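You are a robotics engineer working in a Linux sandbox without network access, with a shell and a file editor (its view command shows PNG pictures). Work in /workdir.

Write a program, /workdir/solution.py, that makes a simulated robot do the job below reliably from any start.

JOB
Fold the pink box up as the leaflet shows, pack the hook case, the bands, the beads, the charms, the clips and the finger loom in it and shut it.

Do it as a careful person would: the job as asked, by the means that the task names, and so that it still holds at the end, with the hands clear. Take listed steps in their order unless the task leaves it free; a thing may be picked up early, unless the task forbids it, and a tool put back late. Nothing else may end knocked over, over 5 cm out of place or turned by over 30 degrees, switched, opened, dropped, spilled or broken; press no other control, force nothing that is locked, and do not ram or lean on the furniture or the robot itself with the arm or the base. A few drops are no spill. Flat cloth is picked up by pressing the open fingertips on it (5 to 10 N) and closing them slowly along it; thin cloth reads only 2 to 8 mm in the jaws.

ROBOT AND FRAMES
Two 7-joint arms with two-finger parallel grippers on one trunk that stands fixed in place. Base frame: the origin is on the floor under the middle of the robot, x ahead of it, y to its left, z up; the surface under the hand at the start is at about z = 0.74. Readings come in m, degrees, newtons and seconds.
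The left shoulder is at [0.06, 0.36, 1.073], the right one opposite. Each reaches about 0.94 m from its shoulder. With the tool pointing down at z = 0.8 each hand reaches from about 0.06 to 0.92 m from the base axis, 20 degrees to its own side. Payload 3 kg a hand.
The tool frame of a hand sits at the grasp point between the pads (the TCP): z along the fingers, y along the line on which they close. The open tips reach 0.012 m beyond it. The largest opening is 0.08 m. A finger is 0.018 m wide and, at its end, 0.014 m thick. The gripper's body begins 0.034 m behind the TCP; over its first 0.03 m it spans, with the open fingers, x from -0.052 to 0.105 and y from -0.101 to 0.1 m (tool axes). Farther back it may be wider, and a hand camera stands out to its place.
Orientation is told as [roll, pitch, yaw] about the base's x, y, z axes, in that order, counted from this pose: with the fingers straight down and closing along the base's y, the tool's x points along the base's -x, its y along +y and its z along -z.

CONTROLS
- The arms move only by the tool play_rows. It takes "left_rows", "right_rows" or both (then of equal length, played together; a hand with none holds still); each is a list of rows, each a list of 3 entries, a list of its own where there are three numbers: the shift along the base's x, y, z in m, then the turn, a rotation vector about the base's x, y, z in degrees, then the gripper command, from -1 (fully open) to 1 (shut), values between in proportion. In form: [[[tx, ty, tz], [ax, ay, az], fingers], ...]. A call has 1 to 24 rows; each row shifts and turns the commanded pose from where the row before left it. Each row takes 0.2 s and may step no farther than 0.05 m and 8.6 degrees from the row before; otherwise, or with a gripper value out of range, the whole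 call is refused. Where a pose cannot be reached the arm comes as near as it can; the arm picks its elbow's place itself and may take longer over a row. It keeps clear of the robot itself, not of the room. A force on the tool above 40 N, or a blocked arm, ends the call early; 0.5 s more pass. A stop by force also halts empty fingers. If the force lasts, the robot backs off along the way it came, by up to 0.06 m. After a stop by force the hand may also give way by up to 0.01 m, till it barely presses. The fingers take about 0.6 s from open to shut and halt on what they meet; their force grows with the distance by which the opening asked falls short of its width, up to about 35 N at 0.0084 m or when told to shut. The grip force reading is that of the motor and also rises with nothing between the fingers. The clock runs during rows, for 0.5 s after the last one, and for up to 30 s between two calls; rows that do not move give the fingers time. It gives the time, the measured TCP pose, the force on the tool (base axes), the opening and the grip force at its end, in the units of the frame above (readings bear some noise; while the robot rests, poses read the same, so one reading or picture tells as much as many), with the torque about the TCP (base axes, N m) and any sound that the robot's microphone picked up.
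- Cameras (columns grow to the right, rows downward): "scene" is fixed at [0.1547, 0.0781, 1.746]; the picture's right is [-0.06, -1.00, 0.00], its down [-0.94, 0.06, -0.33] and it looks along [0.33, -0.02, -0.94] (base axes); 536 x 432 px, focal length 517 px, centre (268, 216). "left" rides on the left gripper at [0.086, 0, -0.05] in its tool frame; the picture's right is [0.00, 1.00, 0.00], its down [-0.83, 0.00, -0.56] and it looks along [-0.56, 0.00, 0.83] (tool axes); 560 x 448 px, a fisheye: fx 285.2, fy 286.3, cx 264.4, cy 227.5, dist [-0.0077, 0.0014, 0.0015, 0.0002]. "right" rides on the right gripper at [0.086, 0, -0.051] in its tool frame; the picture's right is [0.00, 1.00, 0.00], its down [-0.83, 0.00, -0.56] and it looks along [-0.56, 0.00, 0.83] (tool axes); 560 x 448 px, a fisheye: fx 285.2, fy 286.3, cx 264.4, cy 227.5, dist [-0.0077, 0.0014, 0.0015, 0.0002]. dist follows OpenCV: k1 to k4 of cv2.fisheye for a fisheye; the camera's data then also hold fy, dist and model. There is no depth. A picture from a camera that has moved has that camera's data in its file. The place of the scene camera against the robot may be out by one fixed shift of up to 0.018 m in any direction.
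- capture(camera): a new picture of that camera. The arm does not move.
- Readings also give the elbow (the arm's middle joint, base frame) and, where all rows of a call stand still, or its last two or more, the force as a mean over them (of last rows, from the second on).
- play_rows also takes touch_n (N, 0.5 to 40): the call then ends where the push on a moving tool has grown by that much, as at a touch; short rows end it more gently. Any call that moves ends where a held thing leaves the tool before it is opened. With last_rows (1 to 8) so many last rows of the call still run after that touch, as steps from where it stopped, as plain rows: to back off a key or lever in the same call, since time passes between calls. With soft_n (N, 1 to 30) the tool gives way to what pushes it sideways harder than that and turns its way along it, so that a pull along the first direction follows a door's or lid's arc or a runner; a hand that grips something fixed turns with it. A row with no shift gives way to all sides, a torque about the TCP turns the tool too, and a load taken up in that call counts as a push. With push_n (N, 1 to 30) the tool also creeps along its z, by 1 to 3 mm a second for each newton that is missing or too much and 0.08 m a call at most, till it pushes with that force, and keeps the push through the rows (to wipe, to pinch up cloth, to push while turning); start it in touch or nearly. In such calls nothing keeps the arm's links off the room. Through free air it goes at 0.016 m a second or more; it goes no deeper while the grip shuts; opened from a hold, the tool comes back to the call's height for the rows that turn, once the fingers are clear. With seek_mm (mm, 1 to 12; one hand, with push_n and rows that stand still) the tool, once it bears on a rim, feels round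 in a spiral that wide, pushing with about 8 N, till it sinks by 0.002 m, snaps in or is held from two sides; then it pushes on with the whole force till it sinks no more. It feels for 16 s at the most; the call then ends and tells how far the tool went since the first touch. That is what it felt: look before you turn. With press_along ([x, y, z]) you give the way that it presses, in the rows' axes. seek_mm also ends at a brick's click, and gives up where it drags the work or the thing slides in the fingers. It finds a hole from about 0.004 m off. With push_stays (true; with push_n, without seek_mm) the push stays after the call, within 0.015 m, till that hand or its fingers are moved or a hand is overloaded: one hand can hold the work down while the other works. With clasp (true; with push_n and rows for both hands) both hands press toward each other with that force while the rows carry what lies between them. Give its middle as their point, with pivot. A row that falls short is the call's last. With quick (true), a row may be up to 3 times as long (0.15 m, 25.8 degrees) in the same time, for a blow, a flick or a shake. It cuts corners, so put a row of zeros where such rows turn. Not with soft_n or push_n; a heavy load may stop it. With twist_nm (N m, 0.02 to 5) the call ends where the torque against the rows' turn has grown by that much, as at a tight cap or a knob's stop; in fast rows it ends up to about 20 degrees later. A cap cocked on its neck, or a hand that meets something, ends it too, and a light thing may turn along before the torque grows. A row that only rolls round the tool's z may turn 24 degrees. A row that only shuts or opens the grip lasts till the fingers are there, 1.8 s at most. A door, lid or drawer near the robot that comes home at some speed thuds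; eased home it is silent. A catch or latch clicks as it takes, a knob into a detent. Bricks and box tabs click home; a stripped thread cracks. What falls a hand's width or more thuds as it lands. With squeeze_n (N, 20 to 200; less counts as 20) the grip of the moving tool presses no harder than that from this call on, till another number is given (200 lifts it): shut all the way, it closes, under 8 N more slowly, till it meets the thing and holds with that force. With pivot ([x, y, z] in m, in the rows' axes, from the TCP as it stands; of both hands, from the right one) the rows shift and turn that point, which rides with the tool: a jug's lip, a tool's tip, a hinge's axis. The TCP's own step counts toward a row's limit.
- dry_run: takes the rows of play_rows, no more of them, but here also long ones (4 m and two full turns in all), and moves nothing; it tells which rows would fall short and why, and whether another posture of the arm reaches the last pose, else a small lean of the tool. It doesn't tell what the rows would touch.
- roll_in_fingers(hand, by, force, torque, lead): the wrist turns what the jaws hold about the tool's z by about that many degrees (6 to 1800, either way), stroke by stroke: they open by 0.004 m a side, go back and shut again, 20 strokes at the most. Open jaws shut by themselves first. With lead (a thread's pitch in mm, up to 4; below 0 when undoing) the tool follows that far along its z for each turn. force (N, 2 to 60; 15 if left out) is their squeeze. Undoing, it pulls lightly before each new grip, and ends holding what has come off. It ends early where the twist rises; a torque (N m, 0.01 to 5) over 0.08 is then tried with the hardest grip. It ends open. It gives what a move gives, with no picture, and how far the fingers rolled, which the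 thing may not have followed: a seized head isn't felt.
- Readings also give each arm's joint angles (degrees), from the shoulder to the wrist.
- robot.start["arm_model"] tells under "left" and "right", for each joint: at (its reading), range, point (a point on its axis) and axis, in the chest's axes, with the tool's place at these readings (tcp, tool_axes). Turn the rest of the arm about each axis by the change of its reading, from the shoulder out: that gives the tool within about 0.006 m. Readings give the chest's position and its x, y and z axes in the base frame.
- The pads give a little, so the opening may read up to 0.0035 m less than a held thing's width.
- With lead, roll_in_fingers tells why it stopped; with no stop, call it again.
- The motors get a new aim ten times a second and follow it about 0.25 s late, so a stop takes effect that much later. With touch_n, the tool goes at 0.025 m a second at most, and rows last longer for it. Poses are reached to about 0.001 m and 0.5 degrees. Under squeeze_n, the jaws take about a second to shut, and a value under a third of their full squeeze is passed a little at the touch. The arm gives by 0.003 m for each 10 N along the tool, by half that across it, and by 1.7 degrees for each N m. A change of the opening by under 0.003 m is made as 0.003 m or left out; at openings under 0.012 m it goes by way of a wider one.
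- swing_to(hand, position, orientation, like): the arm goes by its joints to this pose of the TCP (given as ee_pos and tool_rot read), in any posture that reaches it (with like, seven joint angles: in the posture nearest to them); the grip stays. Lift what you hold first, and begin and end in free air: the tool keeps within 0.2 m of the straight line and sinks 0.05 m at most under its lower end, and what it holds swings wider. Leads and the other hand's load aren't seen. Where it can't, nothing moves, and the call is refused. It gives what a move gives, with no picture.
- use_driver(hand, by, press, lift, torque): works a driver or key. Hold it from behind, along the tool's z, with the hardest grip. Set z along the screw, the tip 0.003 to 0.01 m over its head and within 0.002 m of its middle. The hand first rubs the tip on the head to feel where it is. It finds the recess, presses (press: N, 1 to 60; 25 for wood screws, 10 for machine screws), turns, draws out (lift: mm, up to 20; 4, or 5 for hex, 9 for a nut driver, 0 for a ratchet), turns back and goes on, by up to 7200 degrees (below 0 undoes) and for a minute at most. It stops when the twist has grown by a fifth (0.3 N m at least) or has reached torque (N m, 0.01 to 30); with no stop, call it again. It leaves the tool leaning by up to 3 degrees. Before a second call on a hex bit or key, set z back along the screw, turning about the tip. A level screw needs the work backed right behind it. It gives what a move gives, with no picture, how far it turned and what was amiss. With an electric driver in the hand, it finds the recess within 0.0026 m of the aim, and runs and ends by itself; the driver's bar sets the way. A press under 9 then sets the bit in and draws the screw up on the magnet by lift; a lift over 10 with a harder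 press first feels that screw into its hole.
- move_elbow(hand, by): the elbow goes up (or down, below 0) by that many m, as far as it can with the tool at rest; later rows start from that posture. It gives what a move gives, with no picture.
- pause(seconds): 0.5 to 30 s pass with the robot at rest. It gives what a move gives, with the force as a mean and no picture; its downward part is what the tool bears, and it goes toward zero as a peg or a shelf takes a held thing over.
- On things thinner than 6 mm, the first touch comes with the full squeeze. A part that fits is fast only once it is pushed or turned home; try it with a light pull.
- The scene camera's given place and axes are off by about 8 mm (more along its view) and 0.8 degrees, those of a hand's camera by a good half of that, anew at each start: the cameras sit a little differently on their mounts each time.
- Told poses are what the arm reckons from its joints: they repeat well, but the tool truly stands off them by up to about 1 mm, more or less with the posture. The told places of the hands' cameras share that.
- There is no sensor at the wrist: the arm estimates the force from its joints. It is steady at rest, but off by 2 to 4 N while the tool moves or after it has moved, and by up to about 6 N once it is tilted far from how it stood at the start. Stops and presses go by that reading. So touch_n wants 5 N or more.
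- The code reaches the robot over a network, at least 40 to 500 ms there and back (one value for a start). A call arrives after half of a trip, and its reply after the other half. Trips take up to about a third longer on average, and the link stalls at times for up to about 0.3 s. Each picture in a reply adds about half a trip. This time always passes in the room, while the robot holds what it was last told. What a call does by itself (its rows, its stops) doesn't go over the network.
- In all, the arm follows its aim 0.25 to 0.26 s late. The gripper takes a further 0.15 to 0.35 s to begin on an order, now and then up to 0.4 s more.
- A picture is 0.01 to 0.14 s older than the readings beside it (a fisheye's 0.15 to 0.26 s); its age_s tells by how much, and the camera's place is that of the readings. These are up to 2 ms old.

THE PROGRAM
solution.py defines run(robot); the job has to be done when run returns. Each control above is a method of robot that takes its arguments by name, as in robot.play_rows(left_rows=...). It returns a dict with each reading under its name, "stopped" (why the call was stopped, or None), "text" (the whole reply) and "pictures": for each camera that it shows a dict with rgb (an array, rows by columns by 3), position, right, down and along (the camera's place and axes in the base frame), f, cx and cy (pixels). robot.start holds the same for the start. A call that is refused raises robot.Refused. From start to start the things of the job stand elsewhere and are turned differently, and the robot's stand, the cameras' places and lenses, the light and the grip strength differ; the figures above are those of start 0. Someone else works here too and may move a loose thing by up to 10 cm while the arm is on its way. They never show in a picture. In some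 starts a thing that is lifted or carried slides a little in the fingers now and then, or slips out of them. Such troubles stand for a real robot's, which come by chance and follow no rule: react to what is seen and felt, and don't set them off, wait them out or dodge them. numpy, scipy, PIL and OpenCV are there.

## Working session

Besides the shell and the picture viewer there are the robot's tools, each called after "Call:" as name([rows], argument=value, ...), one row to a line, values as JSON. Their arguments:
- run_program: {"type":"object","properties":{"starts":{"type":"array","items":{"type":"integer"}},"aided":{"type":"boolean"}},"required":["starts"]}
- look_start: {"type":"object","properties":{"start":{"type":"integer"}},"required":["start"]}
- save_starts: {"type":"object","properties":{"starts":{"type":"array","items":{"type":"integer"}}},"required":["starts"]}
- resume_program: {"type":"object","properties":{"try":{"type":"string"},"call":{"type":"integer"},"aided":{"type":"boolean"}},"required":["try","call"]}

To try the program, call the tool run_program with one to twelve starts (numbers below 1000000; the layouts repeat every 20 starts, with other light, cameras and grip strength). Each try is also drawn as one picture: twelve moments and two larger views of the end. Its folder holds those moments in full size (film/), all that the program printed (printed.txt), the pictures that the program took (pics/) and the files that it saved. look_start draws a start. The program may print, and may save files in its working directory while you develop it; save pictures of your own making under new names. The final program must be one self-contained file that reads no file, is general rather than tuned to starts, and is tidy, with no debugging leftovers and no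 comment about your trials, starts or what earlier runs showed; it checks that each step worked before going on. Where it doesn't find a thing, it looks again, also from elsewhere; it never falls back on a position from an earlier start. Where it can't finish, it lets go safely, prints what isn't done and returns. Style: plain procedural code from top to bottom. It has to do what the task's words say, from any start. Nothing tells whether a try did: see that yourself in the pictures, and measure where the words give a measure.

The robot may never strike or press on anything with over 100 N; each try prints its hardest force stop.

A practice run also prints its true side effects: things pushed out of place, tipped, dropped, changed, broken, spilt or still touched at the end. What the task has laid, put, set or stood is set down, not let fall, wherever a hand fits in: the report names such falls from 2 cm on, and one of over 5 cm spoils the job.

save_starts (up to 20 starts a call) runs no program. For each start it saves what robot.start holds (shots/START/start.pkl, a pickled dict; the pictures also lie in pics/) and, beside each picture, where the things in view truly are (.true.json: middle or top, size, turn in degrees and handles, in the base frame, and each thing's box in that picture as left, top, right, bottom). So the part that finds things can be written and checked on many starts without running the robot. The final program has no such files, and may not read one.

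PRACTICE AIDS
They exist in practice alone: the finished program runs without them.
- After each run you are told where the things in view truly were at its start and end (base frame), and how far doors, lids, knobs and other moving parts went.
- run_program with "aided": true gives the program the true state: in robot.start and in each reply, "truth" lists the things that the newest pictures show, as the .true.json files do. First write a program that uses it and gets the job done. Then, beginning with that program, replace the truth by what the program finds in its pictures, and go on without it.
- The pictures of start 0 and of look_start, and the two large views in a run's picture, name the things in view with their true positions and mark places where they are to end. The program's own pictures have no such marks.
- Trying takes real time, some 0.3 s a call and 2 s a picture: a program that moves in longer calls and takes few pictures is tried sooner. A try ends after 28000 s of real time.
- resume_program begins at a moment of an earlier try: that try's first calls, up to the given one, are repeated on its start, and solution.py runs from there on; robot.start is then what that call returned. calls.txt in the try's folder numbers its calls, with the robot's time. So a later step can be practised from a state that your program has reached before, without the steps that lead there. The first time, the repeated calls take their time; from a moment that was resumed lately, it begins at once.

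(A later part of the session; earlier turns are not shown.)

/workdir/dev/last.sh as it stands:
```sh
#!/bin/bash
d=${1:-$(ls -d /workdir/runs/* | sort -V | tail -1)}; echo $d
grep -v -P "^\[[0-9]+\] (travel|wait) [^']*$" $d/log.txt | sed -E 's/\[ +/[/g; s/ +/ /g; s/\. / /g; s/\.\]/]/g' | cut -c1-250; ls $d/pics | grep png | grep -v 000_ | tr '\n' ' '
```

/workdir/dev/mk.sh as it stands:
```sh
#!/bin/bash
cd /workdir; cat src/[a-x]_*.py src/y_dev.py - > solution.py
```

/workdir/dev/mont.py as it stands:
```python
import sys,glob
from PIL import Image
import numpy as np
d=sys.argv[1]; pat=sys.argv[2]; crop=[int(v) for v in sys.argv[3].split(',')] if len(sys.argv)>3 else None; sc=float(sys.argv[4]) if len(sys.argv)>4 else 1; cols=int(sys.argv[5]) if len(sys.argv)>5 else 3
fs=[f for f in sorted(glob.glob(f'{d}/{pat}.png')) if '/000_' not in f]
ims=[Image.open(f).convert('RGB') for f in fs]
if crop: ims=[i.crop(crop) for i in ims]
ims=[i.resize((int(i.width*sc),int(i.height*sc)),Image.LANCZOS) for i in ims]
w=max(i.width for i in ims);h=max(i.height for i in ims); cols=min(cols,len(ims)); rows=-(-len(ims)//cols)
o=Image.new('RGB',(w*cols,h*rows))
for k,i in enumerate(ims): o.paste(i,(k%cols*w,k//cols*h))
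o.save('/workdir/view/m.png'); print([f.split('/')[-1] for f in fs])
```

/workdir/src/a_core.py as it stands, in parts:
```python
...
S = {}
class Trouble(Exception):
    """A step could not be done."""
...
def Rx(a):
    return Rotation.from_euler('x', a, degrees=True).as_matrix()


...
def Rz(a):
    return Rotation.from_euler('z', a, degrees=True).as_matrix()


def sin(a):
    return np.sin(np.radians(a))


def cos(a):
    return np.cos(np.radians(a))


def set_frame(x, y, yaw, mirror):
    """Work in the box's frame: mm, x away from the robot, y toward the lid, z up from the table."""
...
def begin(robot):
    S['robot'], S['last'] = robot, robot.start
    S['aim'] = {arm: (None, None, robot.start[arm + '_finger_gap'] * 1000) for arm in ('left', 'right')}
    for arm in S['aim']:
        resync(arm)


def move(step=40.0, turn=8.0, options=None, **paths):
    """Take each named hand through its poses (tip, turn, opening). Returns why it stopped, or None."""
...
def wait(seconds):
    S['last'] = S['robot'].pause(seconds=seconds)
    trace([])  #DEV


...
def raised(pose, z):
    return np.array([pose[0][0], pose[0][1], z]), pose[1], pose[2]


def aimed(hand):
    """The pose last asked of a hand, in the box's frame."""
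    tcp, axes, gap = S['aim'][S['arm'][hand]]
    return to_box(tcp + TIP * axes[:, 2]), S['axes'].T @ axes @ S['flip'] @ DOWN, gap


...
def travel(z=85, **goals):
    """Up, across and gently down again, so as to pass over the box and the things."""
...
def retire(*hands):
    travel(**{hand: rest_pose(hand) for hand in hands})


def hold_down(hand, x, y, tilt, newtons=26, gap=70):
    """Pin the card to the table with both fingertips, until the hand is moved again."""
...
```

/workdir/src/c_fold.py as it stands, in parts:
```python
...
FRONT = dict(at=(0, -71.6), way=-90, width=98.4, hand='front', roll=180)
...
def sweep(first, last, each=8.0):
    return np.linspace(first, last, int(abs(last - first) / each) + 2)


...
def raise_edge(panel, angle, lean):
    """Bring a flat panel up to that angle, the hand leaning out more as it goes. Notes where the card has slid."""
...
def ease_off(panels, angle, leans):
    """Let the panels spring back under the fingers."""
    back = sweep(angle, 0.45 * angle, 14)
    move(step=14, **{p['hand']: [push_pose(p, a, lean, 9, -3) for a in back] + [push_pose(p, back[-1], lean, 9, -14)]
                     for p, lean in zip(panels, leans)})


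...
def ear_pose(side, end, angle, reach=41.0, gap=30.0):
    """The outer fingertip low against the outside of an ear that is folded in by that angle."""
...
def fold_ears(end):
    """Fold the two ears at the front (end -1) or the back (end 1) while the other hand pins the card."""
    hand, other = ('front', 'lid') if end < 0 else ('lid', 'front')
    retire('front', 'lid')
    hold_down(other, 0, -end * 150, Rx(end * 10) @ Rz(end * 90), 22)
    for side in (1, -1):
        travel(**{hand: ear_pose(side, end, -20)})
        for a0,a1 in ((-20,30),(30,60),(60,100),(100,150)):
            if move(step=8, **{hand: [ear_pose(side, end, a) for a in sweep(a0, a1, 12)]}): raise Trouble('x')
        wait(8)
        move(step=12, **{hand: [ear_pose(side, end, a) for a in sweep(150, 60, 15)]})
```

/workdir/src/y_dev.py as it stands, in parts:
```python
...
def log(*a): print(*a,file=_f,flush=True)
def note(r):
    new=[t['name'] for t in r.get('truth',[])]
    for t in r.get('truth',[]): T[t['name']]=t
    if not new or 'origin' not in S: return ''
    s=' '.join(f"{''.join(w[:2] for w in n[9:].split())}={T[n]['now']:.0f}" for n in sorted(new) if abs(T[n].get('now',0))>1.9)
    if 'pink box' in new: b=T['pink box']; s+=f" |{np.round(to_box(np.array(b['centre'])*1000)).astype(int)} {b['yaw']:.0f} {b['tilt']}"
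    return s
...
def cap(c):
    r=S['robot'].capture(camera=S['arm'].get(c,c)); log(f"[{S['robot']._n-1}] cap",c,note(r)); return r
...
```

View /workdir/view/m.png

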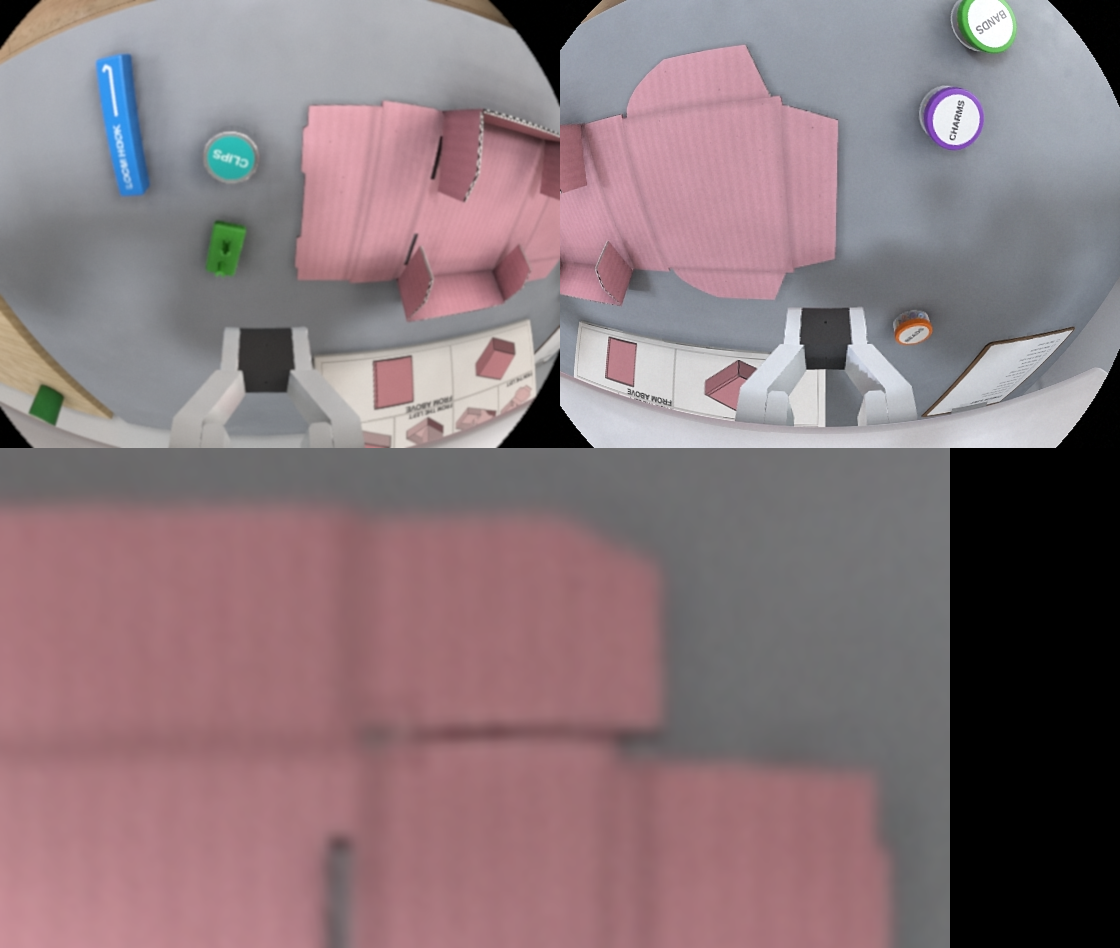

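```bash
cd /workdir; cat >> src/c_fold.py <<'E'


def roll_pose(hinge, angle, reach, lean, gap):
    """Jaws across the front wall, the inner fingertip on a panel that points at that angle from its hinge (y, z)."""
    along, outward = np.array([0, -cos(angle), sin(angle)]), np.array([0, -sin(angle), -cos(angle)])
    across = Rx(lean)[:, 1]
    pad = np.array([0, *hinge]) + reach * along + (1.5 + max(-14 * across @ outward, 0)) * outward
    return pad - gap / 2 * across, Rx(lean), gap


def clamp_pose(z, lean, gap):
    """The outer fingertip against the upright front wall, the inner one at height z."""
    across = Rx(lean)[:, 1]
    return np.array([0, -73.5, z - gap * across[2]]) + gap / 2 * across, Rx(lean), gap
E
dev/mk.sh <<'E'
def run(robot):
    begin(robot); note(robot.start); set_frame(552,-36,-3.2,1)
    hold_down('lid', 0, 55, Rz(-90), 22, 36)
    cap('lid')
    raise_edge(FRONT, 90, 10)
    cap('lid'); cap('front')
    ease_off([FRONT], 90, [10])
    cap('scene')
    travel(front=roll_pose((-71.6,1.5), 35, 92, 30, 34), z=110)
    move(step=8, front=[roll_pose((-71.6,1.5), a, np.interp(a,[35,90],[92,80]), 30, 34) for a in sweep(35,90)])
    cap('front')
    for a0,a1 in ((90,120),(120,150),(150,178)):
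        move(step=6, front=[roll_pose((np.interp(a,[90,180],[-71.6,-64.7]),np.interp(a,[90,180],[55,48.7])), a, np.interp(a,[90,180],[26,21]), 30, 34) for a in sweep(a0,a1)])
        cap('front')
    cap('lid')
E
```

```text
(no output)
```

Call:
resume_program(try="runs/031_start0", call=69, aided=true)

```text
start 0: the program ran to its end; ended at 239 s after 24 calls; force stops 0; side effects: kit box is still touched; kit box inner is still touched; kit box left back ear is still touched; picture: runs/032_start0/film.png
truly, at the start (base frame, m): pink box middle [0.547, -0.035, 0.741], turned -3.0 degrees; hook case middle [0.468, -0.328, 0.748], turned 177.0 degrees; pink box inside top [0.547, -0.034, 0.743], turned -3.0 degrees; bands middle [0.43, 0.358, 0.75], turned -51.0 degrees; beads middle [0.73, 0.337, 0.75], turned 147.0 degrees; charms middle [0.5, 0.336, 0.75], turned 171.0 degrees; clips middle [0.497, -0.255, 0.748], turned -115.0 degrees; finger loom middle [0.58, -0.271, 0.751], turned -18.0 degrees; pink box wall top middle [0.54, -0.157, 0.741], turned to -0.0 degrees (shut 90.0, open 0.0); pink box inner wall middle [0.538, -0.184, 0.741], turned to 0.0 degrees (shut 90.0, open 0.0); pink box front wall middle [0.541, -0.13, 0.741], turned to -0.0 degrees (shut 90.0, open 0.0); pink box lid flap middle [0.563, 0.235, 0.741], turned to 0.0 degrees (shut 90.0, open 0.0); pink box left front ear middle [0.436, -0.126, 0.741], turned to -0.0 degrees (shut 90.0, open 0.0); pink box right front ear middle [0.646, -0.139, 0.741], turned to -0.0 degrees (shut 90.0, open 0.0); pink box lid middle [0.558, 0.15, 0.741], turned to 0.0 degrees (shut 90.0, open 0.0); pink box left side middle [0.442, -0.029, 0.741], turned to -0.0 degrees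 (shut 90.0, open 0.0)
truly, at the end (base frame, m): pink box middle [0.547, -0.034, 0.741], turned -2.0 degrees; hook case middle [0.468, -0.328, 0.748], turned 177.0 degrees; pink box inside top [0.547, -0.033, 0.743], turned -2.0 degrees; bands middle [0.43, 0.358, 0.75], turned -51.0 degrees; beads middle [0.73, 0.337, 0.75], turned 147.0 degrees; charms middle [0.5, 0.336, 0.75], turned 171.0 degrees; clips middle [0.497, -0.255, 0.748], turned -115.0 degrees; finger loom middle [0.58, -0.271, 0.751], turned -18.0 degrees; pink box wall top middle [0.545, -0.101, 0.79], turned to 65.8 degrees (shut 90.0, open 0.0); pink box inner wall middle [0.546, -0.075, 0.795], turned to 12.1 degrees (shut 90.0, open 0.0); pink box front wall middle [0.545, -0.105, 0.765], turned to 92.0 degrees (shut 90.0, open 0.0); pink box back wall middle [0.55, 0.061, 0.741], turned to 0.2 degrees (shut 90.0, open 0.0); pink box right back ear middle [0.608, 0.035, 0.768], turned to 83.9 degrees (shut 90.0, open 0.0); pink box right front ear middle [0.603, -0.094, 0.768], turned to 111.3 degrees (shut 90.0, open 0.0); pink box left back ear middle [0.492, 0.037, 0.767], turned to 87.2 degrees (shut 90.0, open 0.0); pink box left front ear middle [0.488, -0.089, 0.767], turned to 113.5 degrees (shut 90.0, open 0.0)
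truly, parts that move: pink box wall top turns from 90 (shut) to 0 (open) degrees: -0 at the start, -0.2 to 65.8 on the way, 65.8 at the end; pink box inner wall turns from 90 (shut) to 0 (open) degrees: 0 at the start, 0 to 13 on the way, 12.1 at the end; pink box front wall turns from 90 (shut) to 0 (open) degrees: -0 at the start, -0 to 92.2 on the way, 92 at the end; pink box lid flap turns from 90 (shut) to 0 (open) degrees: 0 at the start, 0 to 0 on the way, 0 at the end; pink box left front ear turns from 90 (shut) to 0 (open) degrees: -0 at the start, -1 to 151.6 on the way, 113.5 at the end; pink box right front ear turns from 90 (shut) to 0 (open) degrees: -0 at the start, -1.1 to 148.7 on the way, 111.3 at the end; pink box lid turns from 90 (shut) to 0 (open) degrees: 0 at the start, -0.1 to 0.1 on the way, -0.1 at the end; pink box left side turns from 90 (shut) to 0 (open) degrees: -0 at the start, -0 to 86.5 on the way, 84.6 at the end
```

```bash
cd /workdir; dev/last.sh; python dev/mont.py runs/032_start0/pics '*t' 0,0,560,448 0.7
```

```text
/workdir/runs/032_start0
[2] hold_down l[0.6 53.6 3.2] F[1 1 13] g36 lebaea=88 lefrea=89 lesi=84 ribaea=84 rifrea=88 risi=73 |[-6 1 1] -2 0
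[3] hold_down l[0.6 53.6 3.1] F[0 3 20] g36 lebaea=88 lefrea=89 lesi=84 ribaea=84 rifrea=88 risi=73 |[-6 1 1] -2 0
[4] cap lid lebaea=88 lefrea=89 lesi=84 ribaea=84 rifrea=88 risi=73 |[-6 1 1] -2 0
[6] catch_edge f[1.1 -187.1 0.8] F[1 0 0] g20 lebaea=88 lesi=84 ribaea=84 rifrea=88 risi=73 |[-6 1 1] -2 0
[7] catch_edge f[2.1 -179.2 0.9] F[0 -12 -1] g20 lebaea=88 lesi=84 ribaea=84 rifrea=88 risi=73 |[-6 1 1] -2 0
[8] catch_edge f[2.1 -178.8 7.6] F[2 -11 -1] g20 frwa=3 lebaea=88 lesi=84 ribaea=84 rifrea=88 risi=73 |[-6 1 1] -2 0
[9] catch_edge f[0.7 -174.9 9.5] F[-2 -12 0] g20 frwa=4 inwa=6 lebaea=88 lesi=84 ribaea=84 rifrea=88 risi=73 wato=7 |[-6 2 1] -2 0
[10] raise_edge f[0.2 -79.4 91.9] F[2 -2 0] g20 frwa=84 inwa=7 lebaea=88 lefrea=89 ribaea=84 rifrea=88 risi=73 wato=7 |[-5 2 1] -2 0
[11] cap lid frwa=84 inwa=6 lebaea=88 lefrea=89 ribaea=84 rifrea=88 risi=73 wato=7 |[-5 -1 1] -2 0
[12] cap front frwa=84 inwa=6 lebaea=88 lefrea=89 ribaea=84 rifrea=88 risi=73 wato=7 |[-5 -1 1] -2 0
[13] ease_off f[-1.2 -165.9 63.6] F[2 0 -2] g20 frwa=42 lebaea=88 lesi=85 ribaea=84 rifrea=88 risi=73 |[-5 -1 1] -2 0
[14] cap scene frwa=42 lebaea=88 lesi=85 ribaea=84 risi=73 |[-5 -1 1] -2 0
[16] f[0.2 -101.2 74 ] F[0 -2 0] g34 frwa=87 inwa=3 lebaea=87 lefrea=89 ribaea=84 rifrea=88 wato=4 |[-5 -1 1] -2 0
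[17] cap front frwa=87 inwa=3 lebaea=87 lefrea=89 ribaea=84 rifrea=88 wato=4 |[-5 -1 1] -2 0
[18] f[-0.3 -81 70.4] F[-2 -6 1] g34 frwa=92 inwa=12 lebaea=87 lefrea=106 ribaea=84 rifrea=95 wato=14 |[-5 -1 1] -2 0
[19] cap front frwa=92 inwa=12 lebaea=87 lefrea=108 ribaea=84 rifrea=95 wato=14 |[-5 -1 1] -2 0
[20] f[-0 -63.9 56.8] F[1 -5 3] g34 frwa=92 inwa=13 lebaea=87 lefrea=118 ribaea=84 rifrea=104 wato=42 |[-5 -1 1] -2 0
[21] cap front frwa=92 inwa=13 lebaea=87 lefrea=118 ribaea=84 rifrea=104 risi=75 wato=42 |[-5 -1 1] -2 0
[22] f[-0.1 -58.6 46.5] F[0 -2 7] g34 frwa=92 inwa=12 lebaea=87 lefrea=114 ribaea=84 rifrea=111 risi=82 wato=65 |[-5 -1 1] -2 0
[23] cap front frwa=92 inwa=12 lebaea=87 lefrea=114 ribaea=84 rifrea=111 risi=82 wato=65 |[-5 -1 1] -2 0
[24] cap lid frwa=92 inwa=12 lebaea=87 lefrea=114 ribaea=84 rifrea=111 risi=82 wato=66 |[-5 -1 1] -2 0
098_scene.png 102_left.png 111_left.png 112_right.png 114_scene.png 117_right.png 119_right.png 122_right.png 124_right.png 125_left.png ['102_left.png', '111_left.png', '112_right.png', '117_right.png', '119_right.png', '122_right.png', '124_right.png', '125_left.png']
```

View /workdir/view/m.png

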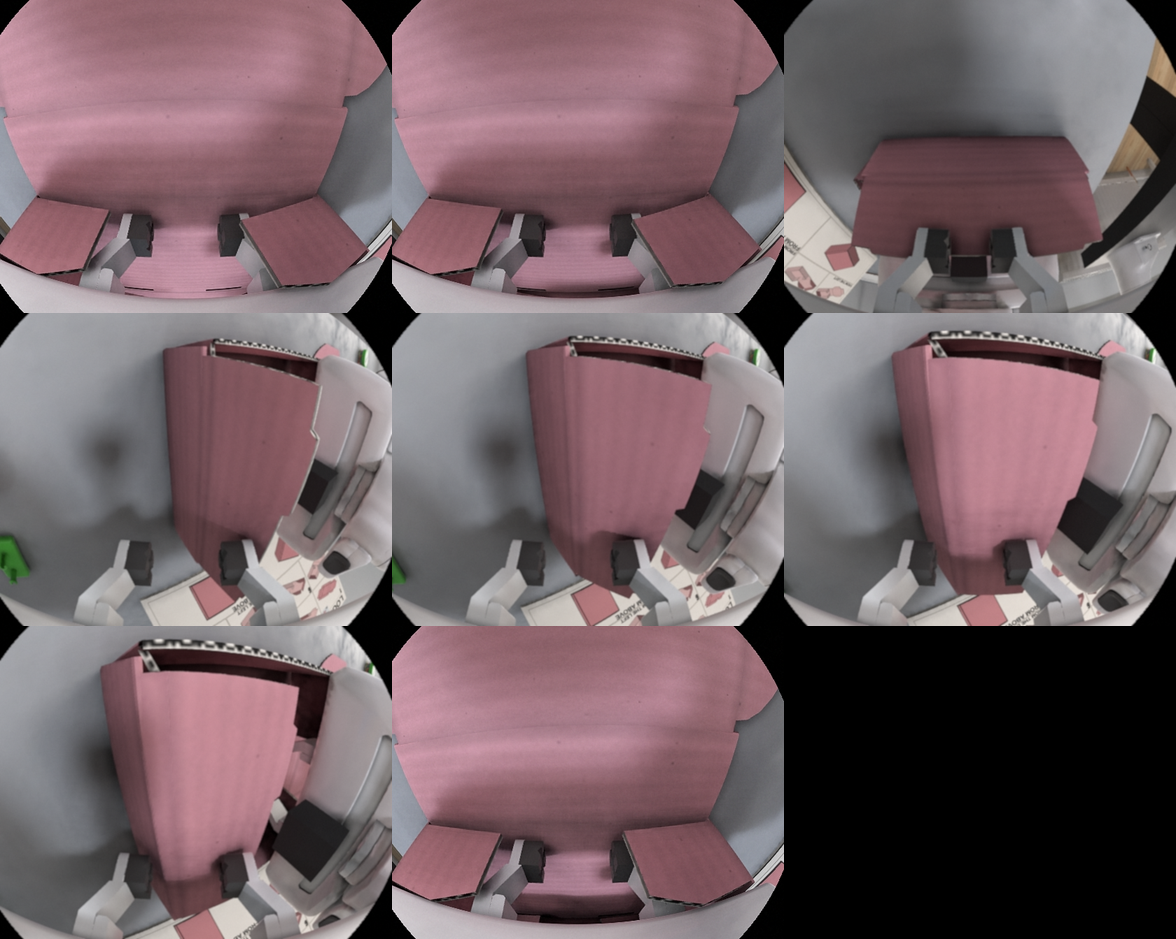

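```bash
cd /workdir; dev/mk.sh <<'E'
def run(robot):
    begin(robot); note(robot.start); set_frame(547,-35,-2.3,1)
    S['aim']['right']=S['aim']['right'][:2]+(34,)
    move(step=5, front=[clamp_pose(47,25,34)])
    move(step=10, lid=[raised(aimed('lid'),30)])
    retire('lid')
    cap('front')
    for z,l in ((40,18),(33,10),(26,4),(19,0)):
        if move(step=4, front=[clamp_pose(z,l,34)]): return
        cap('front')
    for g in (28,22,16,10,0):
        move(step=2, front=[(clamp_pose(19,0,max(g,10))[0],np.eye(3),g)]*3)
        log(S['last']['right_gripper_force'])
        cap('front')
    move(step=2, front=[(clamp_pose(19,0,10)[0],np.eye(3),30)]*3)
    retire('front')
    cap('front'); cap('scene')
E
```

```text
(no output)
```

Call:
resume_program(try="runs/032_start0", call=91, aided=true)

```text
start 0: the program ran to its end; ended at 247 s after 9 calls; force stops 2, the hardest at 46 N; side effects: kit box inner is still touched; picture: runs/033_start0/film.png
truly, at the start (base frame, m): pink box middle [0.547, -0.035, 0.741], turned -3.0 degrees; hook case middle [0.468, -0.328, 0.748], turned 177.0 degrees; pink box inside top [0.547, -0.034, 0.743], turned -3.0 degrees; bands middle [0.43, 0.358, 0.75], turned -51.0 degrees; beads middle [0.73, 0.337, 0.75], turned 147.0 degrees; charms middle [0.5, 0.336, 0.75], turned 171.0 degrees; clips middle [0.497, -0.255, 0.748], turned -115.0 degrees; finger loom middle [0.58, -0.271, 0.751], turned -18.0 degrees; pink box wall top middle [0.54, -0.157, 0.741], turned to -0.0 degrees (shut 90.0, open 0.0); pink box inner wall middle [0.538, -0.184, 0.741], turned to 0.0 degrees (shut 90.0, open 0.0); pink box front wall middle [0.541, -0.13, 0.741], turned to -0.0 degrees (shut 90.0, open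 0.0); pink box lid flap middle [0.563, 0.235, 0.741], turned to 0.0 degrees (shut 90.0, open 0.0); pink box left front ear middle [0.436, -0.126, 0.741], turned to -0.0 degrees (shut 90.0, open 0.0); pink box right front ear middle [0.646, -0.139, 0.741], turned to -0.0 degrees (shut 90.0, open 0.0); pink box lid middle [0.558, 0.15, 0.741], turned to 0.0 degrees (shut 90.0, open 0.0); pink box left side middle [0.442, -0.029, 0.741], turned to -0.0 degrees (shut 90.0, open 0.0)
truly, at the end (base frame, m): pink box middle [0.548, -0.005, 0.741], turned -2.0 degrees; hook case middle [0.468, -0.328, 0.748], turned 177.0 degrees; pink box inside top [0.548, -0.004, 0.743], turned -2.0 degrees; bands middle [0.43, 0.358, 0.75], turned -51.0 degrees; beads middle [0.73, 0.337, 0.75], turned 147.0 degrees; charms middle [0.5, 0.336, 0.75], turned 171.0 degrees; clips middle [0.497, -0.255, 0.748], turned -115.0 degrees; finger loom middle [0.58, -0.271, 0.751], turned -18.0 degrees; pink box wall top middle [0.545, -0.092, 0.787], turned to 75.1 degrees (shut 90.0, open 0.0); pink box inner wall middle [0.546, -0.069, 0.801], turned to 5.9 degrees (shut 90.0, open 0.0); pink box front wall middle [0.546, -0.086, 0.763], turned to 68.2 degrees (shut 90.0, open 0.0); pink box right back ear middle [0.609, 0.064, 0.769], turned to 83.9 degrees (shut 90.0, open 0.0); pink box right front ear middle [0.602, -0.076, 0.769], turned to 87.6 degrees (shut 90.0, open 0.0); pink box back wall middle [0.55, 0.09, 0.741], turned to -0.0 degrees (shut 90.0, open 0.0); pink box left back ear middle [0.491, 0.066, 0.768], turned to 87.1 degrees (shut 90.0, open 0.0); pink box left front ear middle [0.49, -0.073, 0.769], turned to 89.3 degrees (shut 90.0, open 0.0)
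truly, parts that move: pink box wall top turns from 90 (shut) to 0 (open) degrees: -0 at the start, -0.2 to 82.8 on the way, 75.1 at the end; pink box inner wall turns from 90 (shut) to 0 (open) degrees: 0 at the start, 0 to 13 on the way, 5.9 at the end; pink box front wall turns from 90 (shut) to 0 (open) degrees: -0 at the start, -0 to 92.2 on the way, 68.2 at the end; pink box lid flap turns from 90 (shut) to 0 (open) degrees: 0 at the start, 0 to 0 on the way, 0 at the end; pink box left front ear turns from 90 (shut) to 0 (open) degrees: -0 at the start, -0 to 118.5 on the way, 89.3 at the end; pink box right front ear turns from 90 (shut) to 0 (open) degrees: -0 at the start, -0 to 111.2 on the way, 87.6 at the end; pink box lid turns from 90 (shut) to 0 (open) degrees: 0 at the start, -0.1 to 0 on the way, -0.1 at the end; pink box left side turns from 90 (shut) to 0 (open) degrees: -0 at the start, -0 to 84.6 on the way, 84.6 at the end
```

```bash
cd /workdir; dev/last.sh; python dev/mont.py runs/033_start0/pics '*t' 0,0,560,448 0.55 4
```

```text
/workdir/runs/033_start0
[1] f[2.9 -57.5 40.8] F[4 -3 8] g34 frwa=91 inwa=12 lebaea=87 lefrea=108 ribaea=84 rifrea=110 wato=81 |[0 1 1] -2 0
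[2] l[5.6 53.9 21 ] F[1 0 -3] g36 frwa=91 inwa=11 lebaea=87 lefrea=108 ribaea=84 rifrea=110 wato=83 |[-1 1 1] -2 0
[3] travel l[4.4 58.8 51.9] F[3 1 0] g0 ['stopped in row 3 (left hand): the force on the tool passed its limit at 46 N (the readings are from after the stop) (hand on the other arm); the commanded pose '] frwa=76 inwa=3 lebaea=87 lefrea=91 ribaea=84 
[4] cap front frwa=75 inwa=4 lebaea=87 lefrea=90 ribaea=84 rifrea=88 wato=65 |[-1 24 1] -2 0
[5] f[3.3 -55.8 56.1] F[-1 -10 8] g34 frwa=72 inwa=5 lebaea=87 lefrea=89 ribaea=84 rifrea=88 wato=71 |[0 25 1] -2 0
[6] cap front frwa=72 inwa=5 lebaea=87 lefrea=89 ribaea=84 rifrea=88 wato=71 |[0 25 1] -2 0
[7] f[5.1 -56.8 56.8] F[-2 -21 20] g34 frwa=71 inwa=6 lebaea=87 lefrea=89 ribaea=84 rifrea=88 wato=75 |[1 25 1] -1 0
[8] cap front frwa=71 inwa=6 lebaea=87 lefrea=89 ribaea=84 rifrea=88 wato=75 |[1 25 1] -1 0
[9] f[4.5 -53.4 57.4] F[1 2 1] g34 ['stopped in row 2 (left hand): the force on the tool passed its limit at 42 N (the readings are from after the stop) (hand on the other arm); the commanded pose '] frwa=72 inwa=6 lebaea=87 lefrea=89 ribaea=84 rifre
129_right.png 131_right.png 134_right.png ['129_right.png', '131_right.png', '134_right.png']
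```

View /workdir/view/m.png

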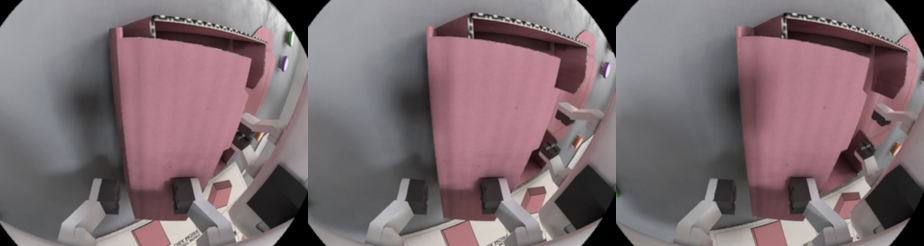

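```bash
cd /workdir; python - <<'E'
s=open('src/c_fold.py').read()
s=s.replace("""        for a0,a1 in ((-20,30),(30,60),(60,100),(100,150)):
            if move(step=8, **{hand: [ear_pose(side, end, a) for a in sweep(a0, a1, 12)]}): raise Trouble('x')
        wait(8)
        move(step=12, **{hand: [ear_pose(side, end, a) for a in sweep(150, 60, 15)]})
""","""        if move(step=10, **{hand: [ear_pose(side, end, a) for a in sweep(-20, 122, 12)]}): raise Trouble('x')
        wait(3)
        move(step=14, **{hand: [ear_pose(side, end, a) for a in sweep(122, 50, 18)]})
""")
open('src/c_fold.py','w').write(s)
E
dev/mk.sh <<'E'
def run(robot):
    begin(robot); note(robot.start); set_frame(551,-35,-3.2,1)
    fold_ears(-1)
    fold_ears(1)
    retire('front')
    set_frame(552,-36,-3.2,1)
    hold_down('lid', 0, 30, Rz(-90), 22, 40)
    raise_edge(FRONT, 95, 10)
    ease_off([FRONT], 90, [10])
    hold_down('lid', 0, 165, Rx(-8)@Rz(-90), 24)
    cap('scene')
    travel(front=roll_pose((-71.6,1.5), 35, 92, 30, 34), z=110)
    move(step=8, front=[roll_pose((-71.6,1.5), a, np.interp(a,[35,90],[92,82]), 30, 34) for a in sweep(35,90)])
    cap('front')
    for a0,a1 in ((90,135),(135,178)):
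        move(step=6, front=[roll_pose((np.interp(a,[90,180],[-71.6,-64.7]),np.interp(a,[90,180],[55,48.7])), a, np.interp(a,[90,180],[26,21]), 30, 34) for a in sweep(a0,a1)])
        cap('front')
    for z,l in ((47,25),(40,18),(33,10),(26,4),(19,0)):
        if move(step=4, front=[clamp_pose(z,l,34)]): return
        cap('front')
    for g in (28,22,16,10,0):
        move(step=2, front=[(clamp_pose(19,0,max(g,10))[0],np.eye(3),g)]*3)
        log(S['last']['right_gripper_force'])
        cap('front')
    move(step=2, front=[(clamp_pose(19,0,10)[0],np.eye(3),30)]*3)
    retire('front')
    cap('front'); cap('scene')
E
```

```text
(no output)
```

Call:
resume_program(try="runs/027_start0", call=30, aided=true)

```text
start 0: the program ran to its end; ended at 205 s after 50 calls; force stops 1, the hardest at 43 N; side effects: kit box front is still touched; kit box inner is still touched; kit box lid is still touched; picture: runs/034_start0/film.png
truly, at the start (base frame, m): pink box middle [0.547, -0.035, 0.741], turned -3.0 degrees; hook case middle [0.468, -0.328, 0.748], turned 177.0 degrees; pink box inside top [0.547, -0.034, 0.743], turned -3.0 degrees; bands middle [0.43, 0.358, 0.75], turned -51.0 degrees; beads middle [0.73, 0.337, 0.75], turned 147.0 degrees; charms middle [0.5, 0.336, 0.75], turned 171.0 degrees; clips middle [0.497, -0.255, 0.748], turned -115.0 degrees; finger loom middle [0.58, -0.271, 0.751], turned -18.0 degrees; pink box wall top middle [0.54, -0.157, 0.741], turned to -0.0 degrees (shut 90.0, open 0.0); pink box inner wall middle [0.538, -0.184, 0.741], turned to 0.0 degrees (shut 90.0, open 0.0); pink box front wall middle [0.541, -0.13, 0.741], turned to -0.0 degrees (shut 90.0, open 0.0); pink box lid flap middle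 [0.563, 0.235, 0.741], turned to 0.0 degrees (shut 90.0, open 0.0); pink box left front ear middle [0.436, -0.126, 0.741], turned to -0.0 degrees (shut 90.0, open 0.0); pink box right front ear middle [0.646, -0.139, 0.741], turned to -0.0 degrees (shut 90.0, open 0.0); pink box lid middle [0.558, 0.15, 0.741], turned to 0.0 degrees (shut 90.0, open 0.0); pink box left side middle [0.442, -0.029, 0.741], turned to -0.0 degrees (shut 90.0, open 0.0)
truly, at the end (base frame, m): pink box middle [0.556, -0.034, 0.741], turned -3.0 degrees; hook case middle [0.468, -0.328, 0.748], turned 177.0 degrees; pink box inside top [0.556, -0.032, 0.743], turned -3.0 degrees; bands middle [0.43, 0.358, 0.75], turned -51.0 degrees; beads middle [0.73, 0.337, 0.75], turned 147.0 degrees; charms middle [0.5, 0.336, 0.75], turned 171.0 degrees; clips middle [0.497, -0.255, 0.748], turned -115.0 degrees; finger loom middle [0.58, -0.271, 0.751], turned -18.0 degrees; pink box wall top middle [0.552, -0.103, 0.791], turned to 52.0 degrees (shut 90.0, open 0.0); pink box inner wall middle [0.554, -0.078, 0.799], turned to 22.7 degrees (shut 90.0, open 0.0); pink box lid middle [0.564, 0.151, 0.741], turned to 0.0 degrees (shut 90.0, open 0.0); pink box front wall middle [0.552, -0.105, 0.765], turned to 89.8 degrees (shut 90.0, open 0.0); pink box left front ear middle [0.496, -0.094, 0.769], turned to 100.2 degrees (shut 90.0, open 0.0); pink box right front ear middle [0.61, -0.099, 0.769], turned to 101.0 degrees (shut 90.0, open 0.0); pink box back wall middle [0.56, 0.061, 0.741], turned to -0.0 degrees (shut 90.0, open 0.0); pink box right lid wing middle [0.659, 0.15, 0.742], turned to 0.2 degrees (shut 90.0, open 0.0)
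truly, parts that move: pink box wall top turns from 90 (shut) to 0 (open) degrees: -0 at the start, -0.2 to 52 on the way, 52 at the end; pink box inner wall turns from 90 (shut) to 0 (open) degrees: 0 at the start, 0 to 24.9 on the way, 22.7 at the end; pink box front wall turns from 90 (shut) to 0 (open) degrees: -0 at the start, -0 to 90.8 on the way, 89.8 at the end; pink box lid flap turns from 90 (shut) to 0 (open) degrees: 0 at the start, 0 to 0.1 on the way, 0.1 at the end; pink box left front ear turns from 90 (shut) to 0 (open) degrees: -0 at the start, -1 to 130.6 on the way, 100.2 at the end; pink box right front ear turns from 90 (shut) to 0 (open) degrees: -0 at the start, -1.1 to 126.9 on the way, 101 at the end; pink box lid turns from 90 (shut) to 0 (open) degrees: 0 at the start, 0 to 0.1 on the way, 0 at the end; pink box left side turns from 90 (shut) to 0 (open) degrees: -0 at the start, -0 to 84.4 on the way, 73.4 at the end
```

```bash
cd /workdir; dev/last.sh | grep -v "cap front"; python dev/mont.py runs/034_start0/pics '*t' 0,0,560,448 0.5 5
```

```text
/workdir/runs/034_start0
[3] hold_down l[0.6 150.1 4.7] F[-2 4 15] g70 |[0 0 1] -3 0
[4] hold_down l[0.6 150.1 4.6] F[-4 5 22] g70 |[0 0 1] -3 0
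[6] fold_ears f[20.1 -58.9 16.9] F[1 -2 0] g30 rifrea=127 risi=83 |[0 0 1] -3 0
[8] fold_ears f[39 -106.2 18.2] F[0 2 -2] g30 rifrea=72 |[0 -1 1] -3 0
[10] fold_ears f[-20.6 -58.1 17 ] F[2 -2 1] g30 lefrea=131 lesi=84 rifrea=72 |[1 -1 1] -3 0
[12] fold_ears f[-39.6 -105.8 18.3] F[1 -2 -2] g30 lefrea=73 |[1 -1 1] -3 0
[15] hold_down f[1.1 -152.1 3.5] F[-2 -4 12] g70 lefrea=73 rifrea=72 risi=78 |[1 0 2] -3 0
[16] hold_down f[1.1 -152 3.4] F[-3 -5 20] g70 lefrea=73 rifrea=72 risi=78 |[1 0 2] -3 0
[18] fold_ears l[20.1 57 16 ] F[1 2 -1] g30 lefrea=73 ribaea=128 rifrea=72 risi=79 |[0 0 2] -3 0
[20] fold_ears l[39.5 105 16.7] F[0 0 -1] g30 lefrea=73 ribaea=72 rifrea=72 |[0 0 2] -3 0
[22] fold_ears l[-20.9 57.3 15.5] F[1 2 0] g30 lebaea=129 lefrea=73 lesi=81 ribaea=72 |[1 0 2] -3 0
[24] fold_ears l[-39.8 104.5 16.4] F[1 0 -1] g30 lebaea=73 lefrea=73 rifrea=72 |[1 0 2] -3 0
[27] hold_down l[0.2 29.9 3 ] F[-2 7 16] g40 lebaea=73 lefrea=73 lesi=75 ribaea=72 rifrea=72 risi=74 |[0 0 1] -3 0
[28] hold_down l[0.4 29.8 3 ] F[-3 8 20] g40 lebaea=73 lefrea=73 lesi=75 ribaea=72 rifrea=72 risi=74 |[0 0 1] -3 0
[30] catch_edge f[1.1 -188.6 0.7] F[2 -2 4] g20 lebaea=73 lesi=75 ribaea=72 risi=74 |[0 0 1] -3 0
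[31] catch_edge f[0.9 -180.7 0.7] F[0 -14 5] g19 lebaea=73 lesi=75 ribaea=72 risi=74 |[0 0 1] -3 0
[32] catch_edge f[1.6 -180.5 5.6] F[1 -9 -2] g20 lebaea=73 lesi=75 ribaea=72 risi=74 |[0 0 1] -3 0
[33] catch_edge f[1.9 -179.3 8.4] F[2 -15 -1] g20 inwa=3 lebaea=73 lesi=75 ribaea=72 risi=74 wato=3 |[1 0 1] -3 0
[34] catch_edge f[0.2 -174.8 10 ] F[-1 -14 0] g20 frwa=3 inwa=7 lebaea=73 lesi=75 ribaea=72 risi=74 wato=7 |[1 2 1] -3 0
[35] raise_edge f[-0.6 -73.8 90.4] F[1 -3 -1] g20 frwa=87 inwa=7 lebaea=73 lefrea=89 ribaea=72 risi=72 wato=8 |[1 2 1] -3 0
[36] ease_off f[-1.1 -167.1 62 ] F[2 1 -1] g20 frwa=42 lebaea=73 lesi=73 ribaea=72 risi=72 |[1 -1 1] -3 0
[38] hold_down l[0.5 164.4 4.2] F[-5 5 18] g70 frwa=41 |[1 -1 1] -3 0
[39] hold_down l[0.5 164.4 4.1] F[-6 6 22] g70 frwa=41 |[1 -1 1] -3 0
[40] cap scene frwa=41 |[1 -1 1] -3 0
[42] f[0.7 -102.5 77.2] F[2 -3 5] g34 frwa=66 inwa=22 lefrea=81 rifrea=81 wato=22 |[2 0 2] -3 0
[44] f[0.5 -71.5 64.7] F[2 -3 3] g34 frwa=75 inwa=25 lefrea=84 rifrea=84 wato=42 |[2 0 1] -3 0
[46] f[0.5 -61.3 55.1] F[-3 -7 33] g33 frwa=85 inwa=24 lefrea=98 rifrea=99 wato=48 |[2 0 1] -3 0
[48] f[0.7 -58.6 54.1] F[-1 -4 36] g33 frwa=88 inwa=24 lefrea=102 rifrea=103 wato=50 |[2 0 1] -3 0
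[50] f[2.3 -56.3 53.8] F[3 2 4] g34 ['stopped in row 2 (right hand): the force on the tool passed its limit at 43 N (the readings are from after the stop); the commanded pose is now the measured one'] frwa=91 inwa=22 lefrea=102 rifrea=102 wato=51 |[4
097_scene.png 100_right.png 103_right.png 105_right.png 107_right.png 
['100_right.png', '103_right.png', '105_right.png', '107_right.png']
```

View /workdir/view/m.png

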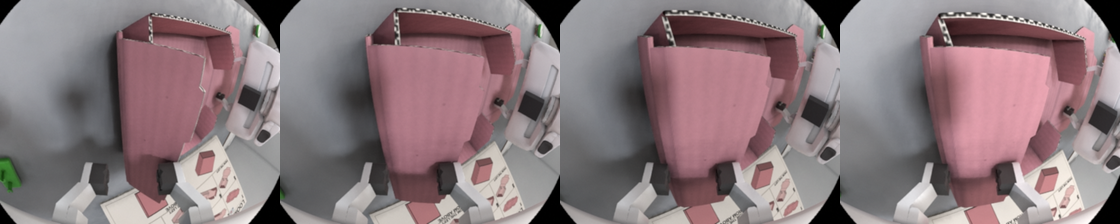

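```bash
cd /workdir; grep -n "" runs/034_start0/calls.txt | sed -n '68,73p'; dev/mk.sh <<'E'
def run(robot):
    begin(robot); note(robot.start); set_frame(553,-37,-3.2,1)
    S['aim']['left']=S['aim']['left'][:2]+(70,)
    travel(front=roll_pose((-71.6,1.5), 35, 90, 30, 48), z=110)
    move(step=8, front=[roll_pose((-71.6,1.5), a, np.interp(a,[35,90],[90,85]), 30, 48) for a in sweep(35,90)])
    cap('front')
    for a0,a1 in ((90,135),(135,160),(160,178)):
        move(step=6, front=[roll_pose((np.interp(a,[90,180],[-71.6,-64.7]),np.interp(a,[90,180],[55,48.7])), a, np.interp(a,[90,180],[31,32]), 30, 48) for a in sweep(a0,a1)])
        cap('front')
    for z,l,g in ((42,22,45),(34,13,41),(26,5,37),(19,0,33)):
        if move(step=3, front=[clamp_pose(z,l,g)]): return
        cap('front')
    for g in (27,21,15,10,0):
        move(step=2, front=[(clamp_pose(19,0,max(g,10))[0],np.eye(3),g)]*3)
        log(S['last']['right_gripper_force'])
        cap('front')
    move(step=2, front=[(clamp_pose(19,0,10)[0],np.eye(3),30)]*3)
    retire('front')
    cap('front'); cap('scene')
E
```

```text
68:68 187.5 s play_rows
69:69 188.5 s play_rows
70:70 188.7 s capture
71:71 193.0 s play_rows
72:72 196.9 s play_rows
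73:73 197.2 s capture
```

Call:
resume_program(try="runs/034_start0", call=70, aided=true)

```text
start 0: the program ran to its end; ended at 230 s after 31 calls; force stops 0; side effects: kit box lid is still touched; picture: runs/035_start0/film.png
truly, at the start (base frame, m): pink box middle [0.547, -0.035, 0.741], turned -3.0 degrees; hook case middle [0.468, -0.328, 0.748], turned 177.0 degrees; pink box inside top [0.547, -0.034, 0.743], turned -3.0 degrees; bands middle [0.43, 0.358, 0.75], turned -51.0 degrees; beads middle [0.73, 0.337, 0.75], turned 147.0 degrees; charms middle [0.5, 0.336, 0.75], turned 171.0 degrees; clips middle [0.497, -0.255, 0.748], turned -115.0 degrees; finger loom middle [0.58, -0.271, 0.751], turned -18.0 degrees; pink box wall top middle [0.54, -0.157, 0.741], turned to -0.0 degrees (shut 90.0, open 0.0); pink box inner wall middle [0.538, -0.184, 0.741], turned to 0.0 degrees (shut 90.0, open 0.0); pink box front wall middle [0.541, -0.13, 0.741], turned to -0.0 degrees (shut 90.0, open 0.0); pink box lid flap middle [0.563, 0.235, 0.741], turned to 0.0 degrees (shut 90.0, open 0.0); pink box left front ear middle [0.436, -0.126, 0.741], turned to -0.0 degrees (shut 90.0, open 0.0); pink box right front ear middle [0.646, -0.139, 0.741], turned to -0.0 degrees (shut 90.0, open 0.0); pink box lid middle [0.558, 0.15, 0.741], turned to 0.0 degrees (shut 90.0, open 0.0); pink box left side middle [0.442, -0.029, 0.741], turned to -0.0 degrees (shut 90.0, open 0.0)
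truly, at the end (base frame, m): pink box middle [0.553, -0.036, 0.742], turned -3.0 degrees; hook case middle [0.468, -0.328, 0.748], turned 177.0 degrees; pink box inside top [0.554, -0.035, 0.743], turned -3.0 degrees; bands middle [0.43, 0.358, 0.75], turned -51.0 degrees; beads middle [0.73, 0.337, 0.75], turned 147.0 degrees; clips middle [0.497, -0.255, 0.748], turned -115.0 degrees; finger loom middle [0.58, -0.271, 0.751], turned -18.0 degrees; pink box lid middle [0.563, 0.149, 0.741], turned to 0.7 degrees (shut 90.0, open 0.0); pink box back wall middle [0.558, 0.059, 0.742], turned to -0.9 degrees (shut 90.0, open 0.0); pink box right lid wing middle [0.658, 0.147, 0.742], turned to 0.2 degrees (shut 90.0, open 0.0); pink box left lid wing middle [0.468, 0.157, 0.742], turned to 0.2 degrees (shut 90.0, open 0.0); pink box lid flap middle [0.567, 0.234, 0.741], turned to 0.1 degrees (shut 90.0, open 0.0); pink box right back ear middle [0.614, 0.037, 0.766], turned to 72.3 degrees (shut 90.0, open 0.0); pink box left back ear middle [0.501, 0.043, 0.766], turned to 72.6 degrees (shut 90.0, open 0.0); pink box wall top middle [0.55, -0.105, 0.789], turned to 78.3 degrees (shut 90.0, open 0.0); pink box front wall middle [0.55, -0.108, 0.765], turned to 89.5 degrees (shut 90.0, open 0.0)
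truly, parts that move: pink box wall top turns from 90 (shut) to 0 (open) degrees: -0 at the start, -0.2 to 97.8 on the way, 78.3 at the end; pink box inner wall turns from 90 (shut) to 0 (open) degrees: 0 at the start, 0 to 106.7 on the way, 102.2 at the end; pink box front wall turns from 90 (shut) to 0 (open) degrees: -0 at the start, -0 to 91.4 on the way, 89.5 at the end; pink box lid flap turns from 90 (shut) to 0 (open) degrees: 0 at the start, 0 to 0.1 on the way, 0.1 at the end; pink box left front ear turns from 90 (shut) to 0 (open) degrees: -0 at the start, -1 to 130.6 on the way, 89.6 at the end; pink box right front ear turns from 90 (shut) to 0 (open) degrees: -0 at the start, -1.1 to 126.9 on the way, 89.6 at the end; pink box lid turns from 90 (shut) to 0 (open) degrees: 0 at the start, 0 to 0.7 on the way, 0.7 at the end; pink box left side turns from 90 (shut) to 0 (open) degrees: -0 at the start, -0 to 84.4 on the way, 73.4 at the end
```

```bash
cd /workdir; dev/last.sh | grep -v "cap front"; python dev/mont.py runs/035_start0/pics '*t' 0,0,560,448 0.5 5
```

```text
/workdir/runs/035_start0
[2] f[1.6 -107.2 77.4] F[2 -4 6] g48 frwa=75 inwa=12 lefrea=84 rifrea=84 wato=12 |[1 3 2] -3 0
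[4] f[1.4 -70.6 68 ] F[3 -2 6] g49 frwa=87 inwa=15 lefrea=93 rifrea=93 wato=30 |[1 3 1] -3 0
[6] f[1.1 -58.3 52.5] F[0 0 6] g48 frwa=90 inwa=14 lefrea=102 rifrea=103 wato=52 |[1 3 1] -3 0
[8] f[0.9 -53.9 42.7] F[1 -1 6] g49 frwa=91 inwa=16 lefrea=105 rifrea=106 wato=65 |[1 3 1] -3 0
[10] f[1 -53 34.9] F[1 -2 4] g45 frwa=91 inwa=19 lefrea=96 rifrea=96 wato=82 |[1 3 1] -3 0
[12] f[0.6 -53.9 30.6] F[2 -1 3] g41 frwa=89 inwa=18 lefrea=90 rifrea=90 wato=97 |[1 3 1] -3 0
[14] f[0.6 -55.2 26.5] F[1 0 3] g37 frwa=90 inwa=31 lefrea=90 rifrea=90 wato=98 |[1 3 1] -3 0
[16] f[0.5 -56.3 20.4] F[1 1 3] g34 frwa=90 inwa=44 lefrea=90 rifrea=90 wato=98 |[1 3 1] -3 0
[18] f[0.2 -58.4 19.5] F[2 3 1] g27 frwa=89 inwa=52 lefrea=90 rifrea=90 wato=98 |[1 3 2] -3 0
1.7
[20] f[0.2 -61.6 19.1] F[2 4 0] g22 frwa=89 inwa=61 lefrea=90 rifrea=90 wato=97 |[1 2 2] -3 0
2.5
[22] f[-0.2 -62.8 19.5] F[1 9 1] g19 frwa=89 inwa=68 lefrea=90 rifrea=90 wato=93 |[1 2 1] -3 0
15.4
[24] f[-0.4 -65.1 19.8] F[1 8 0] g16 frwa=89 inwa=86 lefrea=90 rifrea=90 wato=81 |[0 1 1] -3 0
20.2
[26] f[-0.1 -68 20.4] F[0 3 5] g9 frwa=90 inwa=107 lefrea=90 rifrea=90 wato=74 |[0 1 2] -3 0
35.1
[28] f[-0.4 -68.1 20.6] F[2 1 0] g30 frwa=90 inwa=102 lefrea=90 rifrea=90 wato=77 |[0 1 2] -3 0
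[31] cap scene frwa=90 lebaea=73 ribaea=72 wato=78 |[0 1 2] -3 0
100_scene.png 103_right.png 106_right.png 108_right.png 110_right.png 112_right.png 114_right.png 116_right.png 119_right.png 121_right.png 123_right.png 125_right.png 127_right.png 130_right.png 133_right.png 134_scene.png 
['103_right.png', '106_right.png', '108_right.png', '110_right.png', '112_right.png', '114_right.png', '116_right.png', '119_right.png', '121_right.png', '123_right.png', '125_right.png', '127_right.png', '130_right.png', '133_right.png']
```

View /workdir/view/m.png

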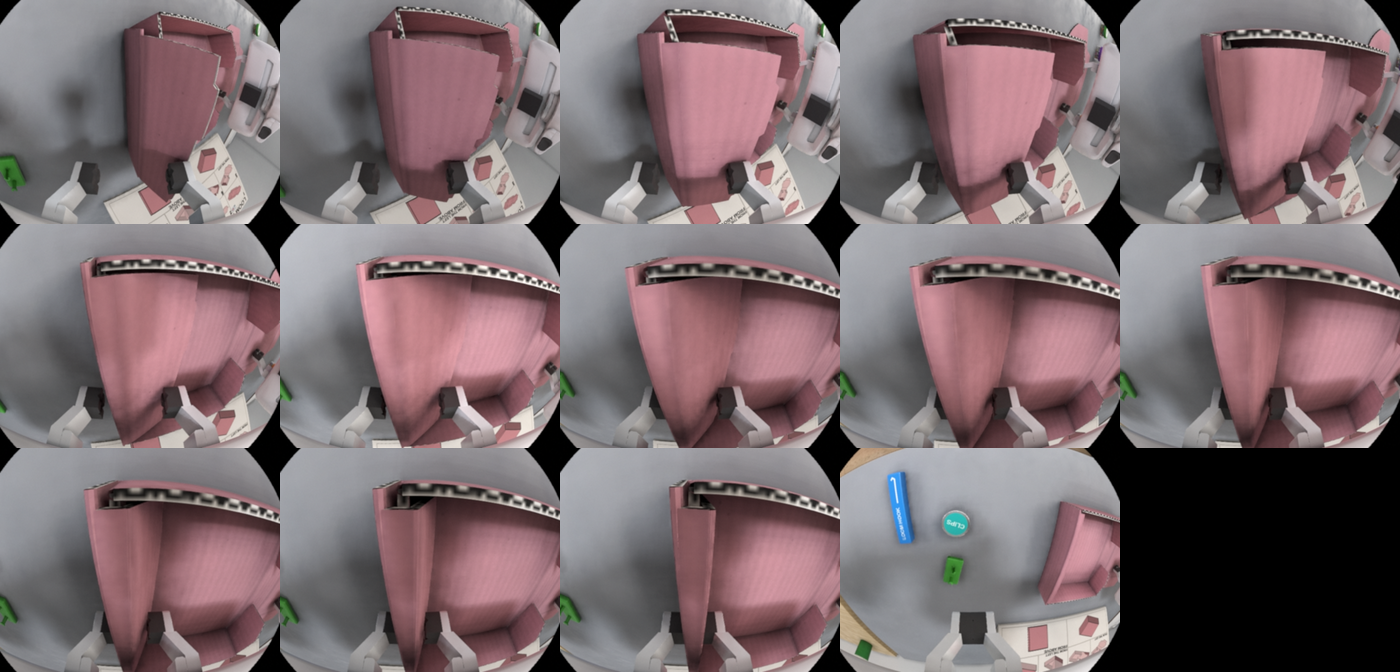

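```bash
cd /workdir; dev/mk.sh <<'E'
def run(robot):
    begin(robot); note(robot.start); set_frame(553,-36,-3.2,1)
    S['aim']['left']=S['aim']['left'][:2]+(70,)
    log(robot.start.keys())
    p=(np.array([0,-65,56.]),Rz(90),60)
    travel(front=p)
    for z in (50,48,46,44,42,40,38):
        if move(step=2, front=[raised(p,z)]): break
        log([k for k in S['last'] if not k.startswith(('left','right'))])
    cap('front')
    move(step=4, front=[raised(p,70)])
    cap('front')
    move(front=[(np.array([0,-20,70.]),Rx(-10)@Rz(-30),60)])
    cap('front')
E
```

```text
(no output)
```

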